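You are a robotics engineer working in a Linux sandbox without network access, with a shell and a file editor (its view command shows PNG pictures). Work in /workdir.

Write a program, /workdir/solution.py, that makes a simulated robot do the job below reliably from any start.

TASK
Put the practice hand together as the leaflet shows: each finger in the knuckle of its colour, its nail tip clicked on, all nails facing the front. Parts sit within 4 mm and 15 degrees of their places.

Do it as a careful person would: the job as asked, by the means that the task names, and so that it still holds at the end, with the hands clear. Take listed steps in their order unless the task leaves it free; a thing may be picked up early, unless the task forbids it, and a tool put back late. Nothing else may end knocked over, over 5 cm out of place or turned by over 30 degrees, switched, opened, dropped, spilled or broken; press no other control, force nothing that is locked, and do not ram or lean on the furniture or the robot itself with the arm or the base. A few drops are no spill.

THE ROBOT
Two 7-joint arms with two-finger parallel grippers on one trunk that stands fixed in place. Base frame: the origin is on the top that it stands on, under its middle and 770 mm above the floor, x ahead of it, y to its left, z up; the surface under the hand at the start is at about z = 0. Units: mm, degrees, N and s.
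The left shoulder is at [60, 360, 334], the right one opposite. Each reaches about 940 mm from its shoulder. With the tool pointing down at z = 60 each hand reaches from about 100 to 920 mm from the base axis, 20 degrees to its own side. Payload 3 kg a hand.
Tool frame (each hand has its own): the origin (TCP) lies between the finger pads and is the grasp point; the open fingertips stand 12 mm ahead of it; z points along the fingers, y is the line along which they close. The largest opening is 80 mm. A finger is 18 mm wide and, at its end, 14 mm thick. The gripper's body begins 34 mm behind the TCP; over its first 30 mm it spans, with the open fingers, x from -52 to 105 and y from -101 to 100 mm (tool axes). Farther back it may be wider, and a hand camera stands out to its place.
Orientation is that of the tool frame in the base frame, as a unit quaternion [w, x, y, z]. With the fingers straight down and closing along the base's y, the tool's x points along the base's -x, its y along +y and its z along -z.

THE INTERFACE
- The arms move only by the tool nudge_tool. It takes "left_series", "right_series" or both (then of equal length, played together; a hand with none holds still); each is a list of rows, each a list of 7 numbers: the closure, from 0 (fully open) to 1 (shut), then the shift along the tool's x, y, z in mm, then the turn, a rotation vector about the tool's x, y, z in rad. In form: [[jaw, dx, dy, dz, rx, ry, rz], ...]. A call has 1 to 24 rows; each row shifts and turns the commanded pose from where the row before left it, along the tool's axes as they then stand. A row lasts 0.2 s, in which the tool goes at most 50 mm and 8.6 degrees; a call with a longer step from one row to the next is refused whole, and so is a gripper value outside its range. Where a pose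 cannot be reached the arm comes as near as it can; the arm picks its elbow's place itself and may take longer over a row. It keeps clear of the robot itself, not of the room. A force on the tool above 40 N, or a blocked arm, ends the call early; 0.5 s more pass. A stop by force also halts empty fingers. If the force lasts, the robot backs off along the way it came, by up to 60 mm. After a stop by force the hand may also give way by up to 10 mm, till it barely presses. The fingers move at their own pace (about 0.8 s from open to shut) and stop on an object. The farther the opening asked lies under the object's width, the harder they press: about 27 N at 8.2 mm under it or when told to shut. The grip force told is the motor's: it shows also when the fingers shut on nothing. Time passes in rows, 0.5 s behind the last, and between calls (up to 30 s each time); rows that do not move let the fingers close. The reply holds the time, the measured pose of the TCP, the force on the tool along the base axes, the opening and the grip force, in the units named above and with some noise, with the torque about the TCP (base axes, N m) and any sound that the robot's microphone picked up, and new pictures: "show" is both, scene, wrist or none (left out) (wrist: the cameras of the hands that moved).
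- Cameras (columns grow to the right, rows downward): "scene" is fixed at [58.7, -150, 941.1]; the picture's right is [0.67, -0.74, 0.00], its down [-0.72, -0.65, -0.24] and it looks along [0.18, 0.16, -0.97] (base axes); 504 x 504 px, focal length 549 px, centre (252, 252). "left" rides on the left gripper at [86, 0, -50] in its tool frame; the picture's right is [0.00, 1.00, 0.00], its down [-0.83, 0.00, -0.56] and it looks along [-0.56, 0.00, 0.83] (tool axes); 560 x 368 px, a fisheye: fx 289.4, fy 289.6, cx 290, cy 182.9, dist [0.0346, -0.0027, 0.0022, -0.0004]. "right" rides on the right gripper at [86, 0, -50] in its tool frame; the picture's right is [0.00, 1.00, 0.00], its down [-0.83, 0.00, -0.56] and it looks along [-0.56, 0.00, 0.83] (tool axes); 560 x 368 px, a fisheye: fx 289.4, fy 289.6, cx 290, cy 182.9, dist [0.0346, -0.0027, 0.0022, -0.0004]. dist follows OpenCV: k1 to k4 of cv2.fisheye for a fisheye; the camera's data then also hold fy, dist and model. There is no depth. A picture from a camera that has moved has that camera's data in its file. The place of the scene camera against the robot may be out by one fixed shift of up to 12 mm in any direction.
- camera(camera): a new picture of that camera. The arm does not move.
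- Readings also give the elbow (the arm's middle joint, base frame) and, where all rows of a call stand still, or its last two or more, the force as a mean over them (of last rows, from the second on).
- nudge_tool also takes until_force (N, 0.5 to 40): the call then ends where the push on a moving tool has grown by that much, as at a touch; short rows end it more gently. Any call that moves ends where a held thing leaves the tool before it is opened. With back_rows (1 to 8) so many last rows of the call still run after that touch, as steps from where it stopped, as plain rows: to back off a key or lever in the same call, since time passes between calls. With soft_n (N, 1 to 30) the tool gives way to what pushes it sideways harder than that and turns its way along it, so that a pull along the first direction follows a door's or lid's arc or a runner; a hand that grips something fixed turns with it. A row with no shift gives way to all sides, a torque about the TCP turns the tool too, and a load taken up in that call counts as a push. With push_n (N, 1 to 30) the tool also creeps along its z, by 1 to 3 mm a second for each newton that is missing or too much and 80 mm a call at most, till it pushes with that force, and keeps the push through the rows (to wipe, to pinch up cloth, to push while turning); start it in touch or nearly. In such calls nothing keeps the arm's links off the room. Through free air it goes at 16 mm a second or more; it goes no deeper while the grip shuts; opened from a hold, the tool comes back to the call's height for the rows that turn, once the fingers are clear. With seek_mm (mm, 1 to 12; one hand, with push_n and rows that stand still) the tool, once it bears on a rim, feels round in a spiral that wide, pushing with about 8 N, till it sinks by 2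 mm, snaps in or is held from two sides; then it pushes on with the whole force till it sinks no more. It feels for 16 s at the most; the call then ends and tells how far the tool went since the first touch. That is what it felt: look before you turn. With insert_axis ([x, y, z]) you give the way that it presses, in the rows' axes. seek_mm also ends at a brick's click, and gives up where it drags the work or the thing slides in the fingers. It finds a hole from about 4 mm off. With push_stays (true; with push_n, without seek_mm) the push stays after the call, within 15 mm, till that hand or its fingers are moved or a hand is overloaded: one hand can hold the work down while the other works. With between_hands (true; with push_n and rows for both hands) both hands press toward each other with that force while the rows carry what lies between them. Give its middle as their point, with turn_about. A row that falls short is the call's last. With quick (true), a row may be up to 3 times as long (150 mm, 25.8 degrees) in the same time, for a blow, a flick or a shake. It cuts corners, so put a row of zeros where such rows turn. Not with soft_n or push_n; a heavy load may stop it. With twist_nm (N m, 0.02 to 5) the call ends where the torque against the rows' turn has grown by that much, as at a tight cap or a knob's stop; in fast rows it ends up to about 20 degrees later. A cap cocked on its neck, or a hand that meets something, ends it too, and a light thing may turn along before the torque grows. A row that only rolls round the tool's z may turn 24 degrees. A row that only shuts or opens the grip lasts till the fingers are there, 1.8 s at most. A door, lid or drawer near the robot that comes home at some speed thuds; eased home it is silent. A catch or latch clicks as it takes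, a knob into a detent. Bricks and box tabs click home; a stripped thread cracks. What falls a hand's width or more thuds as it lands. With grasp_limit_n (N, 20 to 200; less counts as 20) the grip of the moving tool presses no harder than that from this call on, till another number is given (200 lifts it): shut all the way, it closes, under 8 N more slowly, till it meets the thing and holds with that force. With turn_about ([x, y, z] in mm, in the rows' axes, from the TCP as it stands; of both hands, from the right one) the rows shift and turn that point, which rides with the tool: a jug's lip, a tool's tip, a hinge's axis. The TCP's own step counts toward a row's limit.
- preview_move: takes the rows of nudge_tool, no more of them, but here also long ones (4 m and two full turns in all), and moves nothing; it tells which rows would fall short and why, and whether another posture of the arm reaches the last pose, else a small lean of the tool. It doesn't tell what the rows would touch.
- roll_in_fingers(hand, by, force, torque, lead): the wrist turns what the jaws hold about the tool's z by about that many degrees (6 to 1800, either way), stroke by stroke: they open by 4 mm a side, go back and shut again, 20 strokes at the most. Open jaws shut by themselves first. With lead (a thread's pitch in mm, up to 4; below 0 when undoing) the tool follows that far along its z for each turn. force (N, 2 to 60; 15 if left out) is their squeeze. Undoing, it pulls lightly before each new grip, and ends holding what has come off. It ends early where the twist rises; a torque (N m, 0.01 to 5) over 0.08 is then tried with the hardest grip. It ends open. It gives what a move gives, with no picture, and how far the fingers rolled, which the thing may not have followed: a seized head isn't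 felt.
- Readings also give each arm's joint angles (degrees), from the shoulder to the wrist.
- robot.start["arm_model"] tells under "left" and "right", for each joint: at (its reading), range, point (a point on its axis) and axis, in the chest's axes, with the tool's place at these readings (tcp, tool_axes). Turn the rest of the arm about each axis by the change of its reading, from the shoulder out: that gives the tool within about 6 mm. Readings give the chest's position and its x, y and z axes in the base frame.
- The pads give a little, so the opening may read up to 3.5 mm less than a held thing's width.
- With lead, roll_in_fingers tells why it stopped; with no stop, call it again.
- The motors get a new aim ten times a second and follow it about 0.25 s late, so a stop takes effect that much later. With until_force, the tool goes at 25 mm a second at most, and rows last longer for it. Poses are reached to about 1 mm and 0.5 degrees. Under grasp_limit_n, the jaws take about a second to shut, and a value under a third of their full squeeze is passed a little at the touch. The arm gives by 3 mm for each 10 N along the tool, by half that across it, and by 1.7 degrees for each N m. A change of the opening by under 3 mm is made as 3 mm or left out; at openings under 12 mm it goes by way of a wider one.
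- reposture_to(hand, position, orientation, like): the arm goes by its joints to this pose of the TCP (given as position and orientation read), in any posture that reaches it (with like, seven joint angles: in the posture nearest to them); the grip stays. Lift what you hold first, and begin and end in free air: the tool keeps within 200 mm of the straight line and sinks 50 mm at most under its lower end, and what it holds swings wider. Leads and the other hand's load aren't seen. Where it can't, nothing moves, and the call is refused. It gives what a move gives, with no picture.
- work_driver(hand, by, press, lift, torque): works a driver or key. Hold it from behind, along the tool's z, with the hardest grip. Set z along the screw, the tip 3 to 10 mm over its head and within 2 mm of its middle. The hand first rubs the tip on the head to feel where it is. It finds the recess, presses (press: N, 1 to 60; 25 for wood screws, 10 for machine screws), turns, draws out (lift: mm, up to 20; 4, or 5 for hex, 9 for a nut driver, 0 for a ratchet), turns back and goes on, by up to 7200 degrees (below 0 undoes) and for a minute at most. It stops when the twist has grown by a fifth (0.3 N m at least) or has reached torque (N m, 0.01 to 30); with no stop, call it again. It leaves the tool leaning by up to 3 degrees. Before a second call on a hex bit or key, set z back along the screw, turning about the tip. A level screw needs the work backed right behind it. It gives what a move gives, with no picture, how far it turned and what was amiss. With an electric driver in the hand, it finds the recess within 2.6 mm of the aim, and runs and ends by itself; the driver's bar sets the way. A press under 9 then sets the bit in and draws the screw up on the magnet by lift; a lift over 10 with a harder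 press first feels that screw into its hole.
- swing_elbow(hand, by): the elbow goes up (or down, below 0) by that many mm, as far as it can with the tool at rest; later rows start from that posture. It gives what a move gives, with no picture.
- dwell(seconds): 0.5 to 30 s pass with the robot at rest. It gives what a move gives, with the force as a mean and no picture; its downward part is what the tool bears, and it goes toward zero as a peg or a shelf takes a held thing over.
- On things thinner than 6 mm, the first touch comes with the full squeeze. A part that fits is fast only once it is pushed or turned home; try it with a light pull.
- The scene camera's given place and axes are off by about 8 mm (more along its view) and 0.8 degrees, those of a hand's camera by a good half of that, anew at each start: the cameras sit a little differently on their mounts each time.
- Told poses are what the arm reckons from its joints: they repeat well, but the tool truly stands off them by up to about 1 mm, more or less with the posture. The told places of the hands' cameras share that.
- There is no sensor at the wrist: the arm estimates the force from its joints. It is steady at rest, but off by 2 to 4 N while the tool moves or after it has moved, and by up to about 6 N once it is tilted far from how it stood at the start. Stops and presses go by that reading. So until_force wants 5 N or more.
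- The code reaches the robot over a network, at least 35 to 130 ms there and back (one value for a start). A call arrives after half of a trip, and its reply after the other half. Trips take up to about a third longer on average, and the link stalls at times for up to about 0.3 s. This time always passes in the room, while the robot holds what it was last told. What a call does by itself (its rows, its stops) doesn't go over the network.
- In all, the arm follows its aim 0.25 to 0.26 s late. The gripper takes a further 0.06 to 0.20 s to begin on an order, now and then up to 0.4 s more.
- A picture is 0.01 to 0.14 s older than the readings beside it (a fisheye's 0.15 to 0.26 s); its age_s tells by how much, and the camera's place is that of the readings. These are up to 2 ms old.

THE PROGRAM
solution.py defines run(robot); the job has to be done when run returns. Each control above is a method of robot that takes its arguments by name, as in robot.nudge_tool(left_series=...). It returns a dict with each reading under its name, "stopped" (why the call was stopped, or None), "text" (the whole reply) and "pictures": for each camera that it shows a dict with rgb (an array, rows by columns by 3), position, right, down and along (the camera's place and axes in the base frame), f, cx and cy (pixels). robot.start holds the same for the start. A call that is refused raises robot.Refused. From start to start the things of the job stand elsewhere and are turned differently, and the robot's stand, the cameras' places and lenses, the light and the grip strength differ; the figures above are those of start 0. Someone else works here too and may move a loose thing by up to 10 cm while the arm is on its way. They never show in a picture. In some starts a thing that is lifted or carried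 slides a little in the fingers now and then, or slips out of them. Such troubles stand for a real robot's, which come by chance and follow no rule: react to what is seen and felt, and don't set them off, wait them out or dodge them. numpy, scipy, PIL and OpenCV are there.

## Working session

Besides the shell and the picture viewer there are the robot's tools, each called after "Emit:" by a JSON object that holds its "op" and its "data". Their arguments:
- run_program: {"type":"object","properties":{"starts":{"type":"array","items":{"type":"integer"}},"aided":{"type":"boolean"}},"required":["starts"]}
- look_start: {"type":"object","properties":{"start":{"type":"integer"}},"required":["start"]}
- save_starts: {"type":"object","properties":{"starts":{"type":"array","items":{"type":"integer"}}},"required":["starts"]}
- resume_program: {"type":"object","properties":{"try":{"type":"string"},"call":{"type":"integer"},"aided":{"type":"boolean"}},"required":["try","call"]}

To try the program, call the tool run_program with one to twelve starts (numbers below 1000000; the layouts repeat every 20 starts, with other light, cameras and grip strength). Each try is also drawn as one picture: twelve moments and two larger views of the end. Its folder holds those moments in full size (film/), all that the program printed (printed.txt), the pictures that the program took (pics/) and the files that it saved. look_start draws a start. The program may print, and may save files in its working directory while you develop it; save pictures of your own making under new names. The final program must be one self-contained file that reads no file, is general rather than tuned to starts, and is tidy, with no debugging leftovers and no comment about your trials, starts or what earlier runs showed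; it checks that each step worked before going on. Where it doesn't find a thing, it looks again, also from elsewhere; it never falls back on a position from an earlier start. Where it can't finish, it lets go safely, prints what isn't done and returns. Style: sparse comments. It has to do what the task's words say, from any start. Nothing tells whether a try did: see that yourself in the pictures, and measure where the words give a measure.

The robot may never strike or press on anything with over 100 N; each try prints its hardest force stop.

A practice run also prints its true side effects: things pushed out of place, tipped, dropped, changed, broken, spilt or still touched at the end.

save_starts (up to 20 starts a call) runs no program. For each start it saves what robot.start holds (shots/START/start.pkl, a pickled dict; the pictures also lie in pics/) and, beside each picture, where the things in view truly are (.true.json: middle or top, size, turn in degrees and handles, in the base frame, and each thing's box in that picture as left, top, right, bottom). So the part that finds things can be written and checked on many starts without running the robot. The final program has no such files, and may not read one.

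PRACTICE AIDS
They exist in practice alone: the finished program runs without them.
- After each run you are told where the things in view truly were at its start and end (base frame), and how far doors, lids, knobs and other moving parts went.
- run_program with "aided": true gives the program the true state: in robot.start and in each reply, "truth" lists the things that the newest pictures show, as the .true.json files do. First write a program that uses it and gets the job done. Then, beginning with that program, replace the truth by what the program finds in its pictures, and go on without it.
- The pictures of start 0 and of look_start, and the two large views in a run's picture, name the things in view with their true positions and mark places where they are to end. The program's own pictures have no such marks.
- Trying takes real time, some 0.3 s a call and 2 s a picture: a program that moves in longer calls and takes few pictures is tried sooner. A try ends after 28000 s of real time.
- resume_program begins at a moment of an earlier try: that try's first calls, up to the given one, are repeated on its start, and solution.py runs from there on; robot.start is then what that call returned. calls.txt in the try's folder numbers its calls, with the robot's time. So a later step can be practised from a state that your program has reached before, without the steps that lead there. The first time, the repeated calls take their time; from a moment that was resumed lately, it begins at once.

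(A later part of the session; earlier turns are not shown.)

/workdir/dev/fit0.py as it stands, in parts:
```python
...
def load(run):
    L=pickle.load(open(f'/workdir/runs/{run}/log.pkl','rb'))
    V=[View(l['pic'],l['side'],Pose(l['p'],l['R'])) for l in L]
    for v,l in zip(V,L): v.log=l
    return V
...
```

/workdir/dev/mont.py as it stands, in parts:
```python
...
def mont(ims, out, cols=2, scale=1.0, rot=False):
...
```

```bash
cd /workdir && cat dev/fit0.py dev/mont.py dev/show.py
```

```text
import sys,pickle
exec(open('/workdir/src/a_math.py').read())
from mont import mont
NOM=Pose((86,0,-50),np.array([Y,unit([-0.8277,0,-0.5612]),unit([-0.5612,0,0.8277])]).T)
MOUNT={'left':NOM,'right':NOM}
class View:
    def __init__(s,pic,side,tool):
        s.rgb=pic['rgb']; s.im=pic['rgb'].astype(np.float32)@np.array([[.5,.5,.5],[1.8,-1.8,0],[.8,.8,-1.6]],np.float32).T; s.side=side; s.tool=tool
        U,_,Vt=np.linalg.svd(np.array([pic['right'],pic['down'],pic['along']],float).T)
        s.told=Pose(pic['position'],U@Vt); s.tool=Pose(tool.p,U@Vt@NOM.R.T); s.f=np.array([pic['f'],pic.get('fy',pic['f'])]); s.c=np.array([pic['cx'],pic['cy']])
        th=np.linspace(0,1.7,1200); k=pic['dist']; s.th=th; s.k=k
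        s.td=th*(1+k[0]*th**2+k[1]*th**4+k[2]*th**6+k[3]*th**8); s.err=Pose()
    @property
    def cam(s): return s.tool@s.err@MOUNT[s.side]
    def pix(s,Q):
        r=np.hypot(Q[...,0],Q[...,1])+1e-9; td=np.interp(np.arctan2(r,Q[...,2]),s.th,s.td)
        return Q[...,:2]*(td/r)[...,None]*s.f+s.c
    def project(s,P): return s.pix(s.cam.inv(P))
    def rays(s,uv):
        m=(uv-s.c)/s.f; td=np.linalg.norm(m,axis=-1)+1e-9; th=np.interp(td,s.td,s.th)
        return np.concatenate([m*(np.sin(th)/td)[...,None],np.cos(th)[...,None]],-1)@s.cam.R.T
def load(run):
    L=pickle.load(open(f'/workdir/runs/{run}/log.pkl','rb'))
    V=[View(l['pic'],l['side'],Pose(l['p'],l['R'])) for l in L]
    for v,l in zip(V,L): v.log=l
    return V
def plane_img(v,pose,xr,yr,res=0.25):
    xs=np.arange(xr[0],xr[1],res); ys=np.arange(yr[1],yr[0],-res)
    G=np.stack([*np.meshgrid(xs,ys),np.zeros((len(ys),len(xs)))],-1)
    uv=v.project(pose(G)).astype(np.float32)
    return cv2.remap(v.rgb,uv[...,0],uv[...,1],cv2.INTER_CUBIC)[...,::-1].copy()
def edge_search(v,uv,n,R):
    s=np.arange(-R-1.5,R+1.51,0.5)
    g=(uv[:,None]+n[:,None]*s[None,:,None]).astype(np.float32)
    t=np.c_[-n[:,1],n[:,0]].astype(np.float32)[:,None]
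    I=sum(cv2.remap(v.im,(g+k*t)[...,0],(g+k*t)[...,1],cv2.INTER_CUBIC) for k in (-1,0,1))/3
    G=np.linalg.norm(I[:,4:]-I[:,:-4],axis=-1); s=s[2:-2]
    k=np.argmax(G[:,1:-1],1)+1; i=np.arange(len(k))
    a,b,c=G[i,k-1],G[i,k],G[i,k+1]
    ok=(b>=a)&(b>=c)&(b>12)&(uv[:,0]>6)&(uv[:,0]<554)&(uv[:,1]>6)&(uv[:,1]<362)
    return s[k]+0.25*(a-c)/np.minimum(a-2*b+c,-1e-6),ok,I[:,0],I[:,-1]

class Piece:
    def __init__(s,label,pts,paint=None):
        h=ConvexHull(pts); s.label=label; s.v=np.asarray(pts,float)[h.vertices]; s.paint=paint
        s.eq=h.equations[np.unique(h.equations.round(4),axis=0,return_index=True)[1]].astype(np.float32)
        s.c=(s.v.max(0)+s.v.min(0))/2; s.r=np.linalg.norm(s.v-s.c,axis=1).max()
    def hit(s,o,d):
        t=np.full(len(d),np.inf); c=s.c-o; a=d@c
        m=np.flatnonzero(c@c-a*a<s.r**2)
        if len(m):
            num=-(s.eq[:,:3]@o+s.eq[:,3]).astype(np.float32); den=d[m].astype(np.float32)@s.eq[:,:3].T
            inv=den/num
            f=num<0
            if not f.any(): return t
            near=inv[:,f].min(1); far=inv[:,~f].max(1)
            ok=(near>0)&(near>far)
            t[m[ok]]=1/near[ok]
        return t
class Thing:
    def __init__(s,name,pieces,pose,sig=(5,5,1,.01,.01,.2)):
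        s.name=name; s.pieces=pieces; s.pose=pose; s.sig=np.array(sig,float); s.prior=pose
        s.v=np.vstack([p.v for p in pieces])
def cast(things,v,uv):
    d=v.rays(uv); o=v.cam.p
    T=np.full(len(d),np.inf); lab=np.zeros(len(d),int); who=np.full(len(d),-1); pc=np.full(len(d),-1)
    for i,th in enumerate(things):
        oo=th.pose.inv(o); dd=d@th.pose.R
        for j,p in enumerate(th.pieces):
            t=p.hit(oo,dd); m=t<T
            if m.any():
                T[m]=t[m]; who[m]=i; pc[m]=j
                lab[m]=p.label if p.paint is None else p.paint(oo+dd[m]*t[m,None])
    return lab,T,who,pc,o+d*np.minimum(T,1e4)[:,None]
def outline(things,v,step=1.5):
    c=np.vstack([v.project(t.pose(t.v)) for t in things])
    lo=np.maximum(c.min(0)-5,4); hi=np.minimum(c.max(0)+5,[556,364])
    if (hi-lo<6).any(): return None
    G=np.stack(np.meshgrid(np.arange(lo[0],hi[0],step),np.arange(lo[1],hi[1],step)),-1); sh=G.shape[:2]
    lab,T,who,pc,P=cast(things,v,G.reshape(-1,2)); key=(lab+20*(who+1)).reshape(sh)
    ya,xa=np.nonzero(key[:,1:]!=key[:,:-1]); yb,xb=np.nonzero(key[1:]!=key[:-1])
    A=np.r_[G[ya,xa],G[yb,xb]]; B=np.r_[G[ya,xa+1],G[yb+1,xb]]; ka=np.r_[key[ya,xa],key[yb,xb]]
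    if not len(A): return None
    for _ in range(5):
        M=(A+B)/2; l,_,w,_,_=cast(things,v,M); same=(l+20*(w+1))==ka
        A[same]=M[same]; B[~same]=M[~same]
    ra=cast(things,v,A); rb=cast(things,v,B); sw=rb[1]<ra[1]
    pick=lambda k,s:np.where(s if ra[k].ndim==1 else s[:,None],rb[k],ra[k])
    li,lo_,who,pc,P=pick(0,sw),pick(0,~sw),pick(2,sw),pick(3,sw),pick(4,sw); wo=pick(2,~sw)
    uv=(A+B)/2; out=np.where(sw[:,None],A-B,B-A)
    from scipy.spatial import cKDTree
    pair=np.minimum(li,lo_)*50+np.maximum(li,lo_)
    dd,nb=cKDTree(np.c_[uv,pair*100]).query(np.c_[uv,pair*100],5)
    nb=np.minimum(nb,len(uv)-1); q=uv[nb]-uv[nb].mean(1,keepdims=True)
    w,e=np.linalg.eigh(np.einsum('nki,nkj->nij',q,q)); n=e[:,:,0]; n*=np.sign((n*out).sum(1))[:,None]
    ok=(w[:,0]<0.03*w[:,1])&(dd[:,-1]<4*step)&(who>=0)
    d=v.rays(uv); P=v.cam.p+d*np.linalg.norm(P-v.cam.p,axis=1)[:,None]
    return dict(uv=uv[ok],n=n[ok],P=P[ok],li=li[ok],lo=lo_[ok],who=who[ok],pc=pc[ok],wo=wo[ok])
def box(x,y,z): return np.array(list(itertools.product(x,y,z)),float)
def lathe(prof,n=24):
    a=np.arange(n)*2*np.pi/n; k=2/(1+np.cos(np.pi/n))
    return np.vstack([np.c_[k*r*np.cos(a),k*r*np.sin(a),np.full(n,z)] for z,r in prof])
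def overlay(things,v,center=None,half=60,zoom=5,step=1.0):
    o=outline(things,v,step)
    c=np.round(v.project(center)).astype(int) if center is not None else np.array([280,184])
    M=np.array([[zoom,0,-zoom*(c[0]-half)],[0,zoom,-zoom*(c[1]-half)]],float)
    im=cv2.warpAffine(np.ascontiguousarray(v.rgb[...,::-1]),M,(2*half*zoom,2*half*zoom),flags=cv2.INTER_CUBIC)
    if o:
        for u in o['uv']:
            x,y=np.round(M@np.r_[u,1]).astype(int)
            if 0<=x<im.shape[1]-1 and 0<=y<im.shape[0]-1: im[y:y+2,x:x+2]=(255,255,0)
    return im[::-1,::-1].copy()
def solve(things,V,R,mounts=(),verr=None,step=3,sel=None,scale=False,quiet=False):
    # linear step over thing poses (+ scales), mounts, per-view errors
    nt=9 if scale else 6
    N=nt*len(things)+6*len(mounts)+(6*len(V) if verr else 0); Js=[];rs=[]; info=[]
    for iv,v in enumerate(V):
        o=outline(things,v,step)
        if o is None or not len(o['uv']): continue
        d,ok,_,_=edge_search(v,o['uv'],o['n'],R)
        if sel is not None: ok&=sel(o,v)
        o={k:a[ok] for k,a in o.items()}; d=d[ok]
        if not len(d): continue
        P=o['P']; u0=v.project(P)
        g=np.stack([((v.project(P+e*.05)-u0)*o['n']).sum(1)/.05 for e in np.eye(3)],1)
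        tw=lambda F:np.c_[g@F.R,np.cross(P-F.p,g)@F.R]
        J=np.zeros((len(d),N))
        for i,t in enumerate(things):
            m=o['who']==i; J[m,nt*i:nt*i+6]=tw(t.pose)[m]
            if scale: J[m,nt*i+6:nt*i+9]=((g@t.pose.R)*t.pose.inv(P))[m]
        k=nt*len(things)
        if v.side in mounts: j=k+6*mounts.index(v.side); J[:,j:j+6]=-tw(v.cam)
        if verr: j=k+6*len(mounts)+6*iv; J[:,j:j+6]=-tw(v.tool)
        Js.append(J); rs.append(d); info.append((iv,o,d,g))
    J=np.vstack(Js); r=np.concatenate(rs)
    W=[];b=[]
    for t in things:
        W+=list(1/t.sig**2); b+=list(t.pose.step_to(t.prior))
        if scale: W+=[1/.02**2]*3; b+=[0]*3
    for m in mounts: W+=[1/5**2]*3+[1/.02**2]*3; b+=list(MOUNT[m].step_to(NOM))
    if verr:
        for v in V: W+=[1/verr[0]**2]*3+[1/verr[1]**2]*3; b+=list(v.err.step_to(Pose()))
    W=np.array(W); b=np.array(b); x=np.zeros(N)
    for c in np.geomspace(R,max(R/6,.4),6):
        w=1/(1+((r-J@x)/c)**2)**2/4
        H=J.T@(J*w[:,None])+np.diag(W); x=np.linalg.solve(H,J.T@(w*r)+W*b)
    for i,t in enumerate(things):
        t.pose=t.pose.nudged(x[nt*i:nt*i+6])
        if scale: t.scale=1+x[nt*i+6:nt*i+9]
    k=nt*len(things)
    for m in mounts: MOUNT[m]=MOUNT[m].nudged(x[k:k+6]); k+=6
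    if verr:
        for v in V: v.err=v.err.nudged(x[k:k+6]); k+=6
    if not quiet: print('R',R,'n',len(r),'mad',np.median(np.abs(r-J@x)).round(3))
    return info
def ps(p): return '%s %s'%(p.p.round(2),np.degrees(p.rotvec).round(2))
np.set_printoptions(suppress=True,precision=2,linewidth=200)
def usemount(f):
    for k,(p,R) in pickle.load(open('/workdir/dev/'+f,'rb')).items(): MOUNT[k]=Pose(p,R)
def grid(im,xr,yr,res,g=10):
    im=im.copy()
    for x in np.arange(np.ceil(xr[0]/g)*g,xr[1],g):
        i=int(round((x-xr[0])/res)); im[::4,i:i+1]=(255,255,0); cv2.putText(im,'%d'%x,(i+1,10),0,.33,(255,255,255),1)
    for y in np.arange(np.ceil(yr[0]/g)*g,yr[1],g):
        i=int(round((yr[1]-y)/res)); im[i:i+1,::4]=(255,255,0); cv2.putText(im,'%d'%y,(1,i-2),0,.33,(255,255,255),1)
    return im
from scipy.spatial import cKDTree
def shape_step(make,par,things,V,R=2,sel=None,free=None,h=.15,step=1.5,damp=1.):
    """make(par)->list of piece lists (one per thing); joint step on poses and parameters"""
    for t,pcs in zip(things,make(par)): t.pieces=pcs; t.v=np.vstack([p.v for p in pcs])
    obs=[]
    for v in V:
        o=outline(things,v,step)
        if o is None or not len(o['uv']): continue
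        d,ok,_,_=edge_search(v,o['uv'],o['n'],R)
        if sel is not None: ok&=sel(o,v)
        o={k:a[ok] for k,a in o.items()}; o['d']=d[ok]
        if ok.sum(): obs.append((v,o))
    keys=free or list(par); cols=[]
    def key(o): return np.c_[o['uv'],50*np.minimum(o['li'],o['lo']),50*np.maximum(o['li'],o['lo'])]
    for k in keys:
        p2=dict(par); p2[k]+=h
        T2=[Thing(t.name,pcs,t.pose) for t,pcs in zip(things,make(p2))]; c=[]
        for v,o in obs:
            o2=outline(T2,v,step); dd,j=cKDTree(key(o2)).query(key(o))
            c.append(np.clip(((o2['uv'][j]-o['uv'])*o['n']).sum(1),-1,1)*(dd<2)/h)
        cols.append(np.concatenate(c))
    Jp=[]
    for v,o in obs:
        P=o['P']; u0=v.project(P); g=np.stack([((v.project(P+e*.05)-u0)*o['n']).sum(1)/.05 for e in np.eye(3)],1)
        J=np.zeros((len(P),6*len(things)))
        for i,t in enumerate(things):
            m=o['who']==i; J[m,6*i:6*i+6]=np.c_[g@t.pose.R,np.cross(P-t.pose.p,g)@t.pose.R][m]
        Jp.append(J)
    J=np.c_[np.vstack(Jp),np.array(cols).T]; r=np.concatenate([o['d'] for v,o in obs])
    W=np.r_[np.concatenate([1/t.sig**2 for t in things]),np.full(len(keys),damp)]
    b=np.r_[np.concatenate([t.pose.step_to(t.prior) for t in things]),np.zeros(len(keys))]; x=np.zeros(len(W))
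    for c in np.geomspace(R,.7,5):
        w=1/(1+((r-J@x)/c)**2)**2/4
        x=np.linalg.solve(J.T@(J*w[:,None])+np.diag(W),J.T@(w*r)+W*b)
    for i,t in enumerate(things): t.pose=t.pose.nudged(x[6*i:6*i+6])
    for k,d in zip(keys,x[6*len(things):]): par[k]+=d
    for t,pcs in zip(things,make(par)): t.pieces=pcs; t.v=np.vstack([p.v for p in pcs])
    print('mad',np.median(np.abs(r)).round(3),{k:round(float(v),2) for k,v in par.items()})
def ellipsoid(c,rad,tilt=0):
    t=np.linspace(0,np.pi,13)
    return turn(X,tilt)(lathe([(np.cos(a),max(np.sin(a),1e-3)) for a in t],16)*rad)+c
def dee(r,flat,z0,z1):
    a=np.radians([180,225,270,315,360]); k=r-flat*np.tan(np.pi/8)
    xy=np.r_[np.c_[r*np.cos(a),r*np.sin(a)],[[k,flat],[-k,flat]]]
    return np.array([[x,y,z] for x,y in xy for z in (z0,z1)])
import sys, cv2, numpy as np
def mont(ims, out, cols=2, scale=1.0, rot=False):
    ims=[cv2.imread(i) if isinstance(i,str) else i for i in ims]
    if rot: ims=[i[::-1,::-1] for i in ims]
    ims=[cv2.resize(i,None,fx=scale,fy=scale,interpolation=cv2.INTER_CUBIC) for i in ims]
    h=max(i.shape[0] for i in ims); w=max(i.shape[1] for i in ims)
    rows=(len(ims)+cols-1)//cols
    W=np.zeros((rows*h,cols*w,3),np.uint8)
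    for k,i in enumerate(ims):
        W[(k//cols)*h:(k//cols)*h+i.shape[0],(k%cols)*w:(k%cols)*w+i.shape[1]]=i
    cv2.imwrite(out,W)
if __name__=='__main__':
    mont(sys.argv[5:],sys.argv[1],int(sys.argv[2]),float(sys.argv[3]),int(sys.argv[4]))
import sys,pickle,cv2
sys.path.insert(0,'/workdir/dev')
from mont import mont
L=pickle.load(open(sys.argv[1]+'/log.pkl','rb'))
idx=[int(a) for a in sys.argv[5:]]
ims=[]
for i in idx:
    im=L[i]['pic']['rgb'][::-1,::-1,::-1].copy()
    cv2.putText(im,str(i),(3,360),0,0.5,(255,255,0),1); ims.append(im)
mont(ims,sys.argv[2],int(sys.argv[3]),float(sys.argv[4]))
```

Emit:
{"op": "run_program", "data": {"starts": [1], "aided": true}}

```text
start 1: the program ran to its end; ended at 64 s after 59 calls; force stops 0; side effects: none; picture: runs/009_start1/film.png
truly, at the start (base frame, mm): practice hand middle [244.0, -8.0, 66.0], turned -105.0 degrees; practice thumb middle [346.0, 368.0, 10.0], turned -1.0 degrees; practice index finger middle [329.0, 174.0, 40.0], turned -112.0 degrees; practice middle finger middle [267.0, 259.0, 45.0], turned -84.0 degrees; practice ring finger middle [331.0, 229.0, 42.0], turned -67.0 degrees; practice little finger middle [265.0, 203.0, 34.0], turned -102.0 degrees; red nail tip middle [222.0, -195.0, 31.0], turned -102.0 degrees; yellow nail tip middle [288.0, -220.0, 31.0], turned -77.0 degrees; green nail tip middle [225.0, -251.0, 31.0], turned -65.0 degrees; blue nail tip middle [286.0, -165.0, 31.0], turned -95.0 degrees; purple nail tip middle [291.0, -275.0, 31.0], turned -73.0 degrees; practice hand leaflet middle [614.0, -90.0, 133.0], turned -93.0 degrees; nail tip board middle [259.0, -221.0, 9.0], turned -87.0 degrees; finger block middle [301.0, 230.0, 10.0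], turned -92.0 degrees
truly, at the end (base frame, mm): practice hand middle [244.0, -8.0, 66.0], turned -105.0 degrees; practice thumb middle [346.0, 368.0, 10.0], turned -1.0 degrees; practice index finger middle [329.0, 174.0, 40.0], turned -112.0 degrees; practice middle finger middle [267.0, 259.0, 45.0], turned -84.0 degrees; practice ring finger middle [331.0, 229.0, 42.0], turned -67.0 degrees; practice little finger middle [265.0, 203.0, 34.0], turned -102.0 degrees; red nail tip middle [222.0, -195.0, 31.0], turned -102.0 degrees; yellow nail tip middle [288.0, -220.0, 31.0], turned -77.0 degrees; green nail tip middle [225.0, -251.0, 31.0], turned -65.0 degrees; blue nail tip middle [286.0, -165.0, 31.0], turned -95.0 degrees; purple nail tip middle [291.0, -275.0, 31.0], turned -73.0 degrees; nail tip board middle [259.0, -221.0, 9.0], turned -87.0 degrees; finger block middle [301.0, 230.0, 10.0], turned -92.0 degrees; practice hand leaflet middle [614.0, -90.0, 133.0], turned -93.0 degrees
over left [261.  -0. 298.] [ 56. -16.  -0. 140.  14.  65.  49.] 0.6 [-0.2  0.  -0.1] 3.6
over left [ 271. -196.  241.] [ 68.  22.   0. 100.   2.  73.   8.] 7.9 [ 0.7 -0.3  0.1] 2.9
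over left [ 342. -200.  237.] [ 67.  20.  -2. 107. -11.  55. -78.] 3.6 [-0.  -0.2  0.3] 3.0
board left [ 265. -221.  143.] [ 75.  25.  -3. 115. -14.  38. -97.] 8.0 [-0.2 -0.1 -0.3] 1.5
board left [ 259. -225.  143.] [ 73.  33.  -0.  98.  -5.  63. -15.] 30.7 [-0.8 -0.2  0.4] 2.1
board left [ 232. -221.  140.] [ 73.  25.   0. 115.  -0.  40.  73.] 0.9 [ 0.  -0.3 -0.4] 2.9
hand left [254. -18. 205.] [ 59.  -2.   2. 140.   5.  57.  13.] 2.6 [0.4 0.1 0. ] 1.7
over right [262.  -0. 298.] [ 56. -16.  -0. 140.  14.  65.  49.] 0.8 [-0.  -0.1  0.5] 4.8
over right [271. 196. 241.] [ 68.  22.   0. 100.   2.  73.   8.] 8.1 [ 0.4 -0.7 -0.1] 2.7
over right [342. 200. 237.] [ 67.  20.  -2. 106. -11.  55. -78.] 2.2 [-0.1 -0.2  0.5] 3.3
block right [307. 230. 163.] [  71.   26.   -2.  110.  -13.   41. -102.] 8.0 [-0.1  0.3  0.1] 1.5
block right [301. 234. 163.] [ 70.  35.  -1.  92.  -5.  68. -18.] 5.4 [0.  0.2 0.8] 2.1
block right [274. 230. 160.] [ 70.  26.   0. 110.  -0.  45.  70.] 0.6 [ 0.5 -0.  -0.4] 3.4
no route thumb 0
no route thumb 90
thumb the right arm cannot swing there: it found no way there; nothing moved
hand right [254.   2. 205.] [ 62.  -4.  -2. 142.   5.  57.  12.] 5.8 [0.1 0.2 0.6] 1.6
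```

```bash
cd /workdir && ls runs/009_start1 && cat > dev/show2.py <<'EOF'
import sys,pickle,cv2
sys.path.insert(0,'/workdir/dev')
from mont import mont
D=pickle.load(open(sys.argv[1]+'/data.pkl','rb')); L=D['log']
idx=[int(a) for a in sys.argv[5:]] or range(len(L))
ims=[]
for i in idx:
    im=L[i]['pic']['rgb'][::-1,::-1,::-1].copy()
    cv2.putText(im,'%d %s %s'%(i,L[i]['side'],L[i]['tag']),(3,360),0,0.5,(255,255,0),1); ims.append(im)
mont(ims,sys.argv[2],int(sys.argv[3]),float(sys.argv[4]))
EOF
python dev/show2.py runs/009_start1 v/a.png 3 1 0 1 2 3 4 6 7 8 9 10 11 13; cat runs/009_start1/calls.txt | head -70
```

```text
calls.txt
data.pkl
film
film.png
pics
printed.txt
solution.py
1 1.2 s nudge_tool
2 2.6 s nudge_tool
3 3.4 s nudge_tool
4 4.9 s reposture_to
5 5.6 s nudge_tool
6 7.3 s reposture_to
7 8.1 s nudge_tool
8 8.2 s camera
9 10.6 s nudge_tool
10 11.3 s nudge_tool
11 11.3 s camera
12 12.1 s nudge_tool
13 14.9 s reposture_to
14 15.7 s nudge_tool
15 15.8 s camera
16 17.3 s nudge_tool
17 18.1 s nudge_tool
18 18.1 s camera
19 22.1 s nudge_tool
20 22.8 s nudge_tool
21 22.9 s camera
22 23.9 s nudge_tool
23 26.5 s reposture_to
24 27.2 s nudge_tool
25 27.3 s camera
26 29.3 s nudge_tool
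27 30.0 s nudge_tool
28 30.1 s camera
29 30.9 s nudge_tool
30 32.5 s reposture_to
31 34.8 s reposture_to
32 36.3 s reposture_to
33 37.0 s nudge_tool
34 39.0 s reposture_to
35 40.9 s reposture_to
36 41.7 s nudge_tool
37 41.7 s camera
38 44.1 s nudge_tool
39 44.9 s nudge_tool
40 44.9 s camera
41 45.7 s nudge_tool
42 48.5 s reposture_to
43 49.3 s nudge_tool
44 49.3 s camera
45 50.9 s nudge_tool
46 51.7 s nudge_tool
47 51.7 s camera
48 54.9 s nudge_tool
49 55.7 s nudge_tool
50 55.7 s camera
51 56.5 s nudge_tool
52 59.4 s reposture_to
53 60.2 s nudge_tool
54 60.2 s camera
55 61.1 s nudge_tool
56 63.1 s nudge_tool
57 63.9 s nudge_tool
58 64.0 s camera
```

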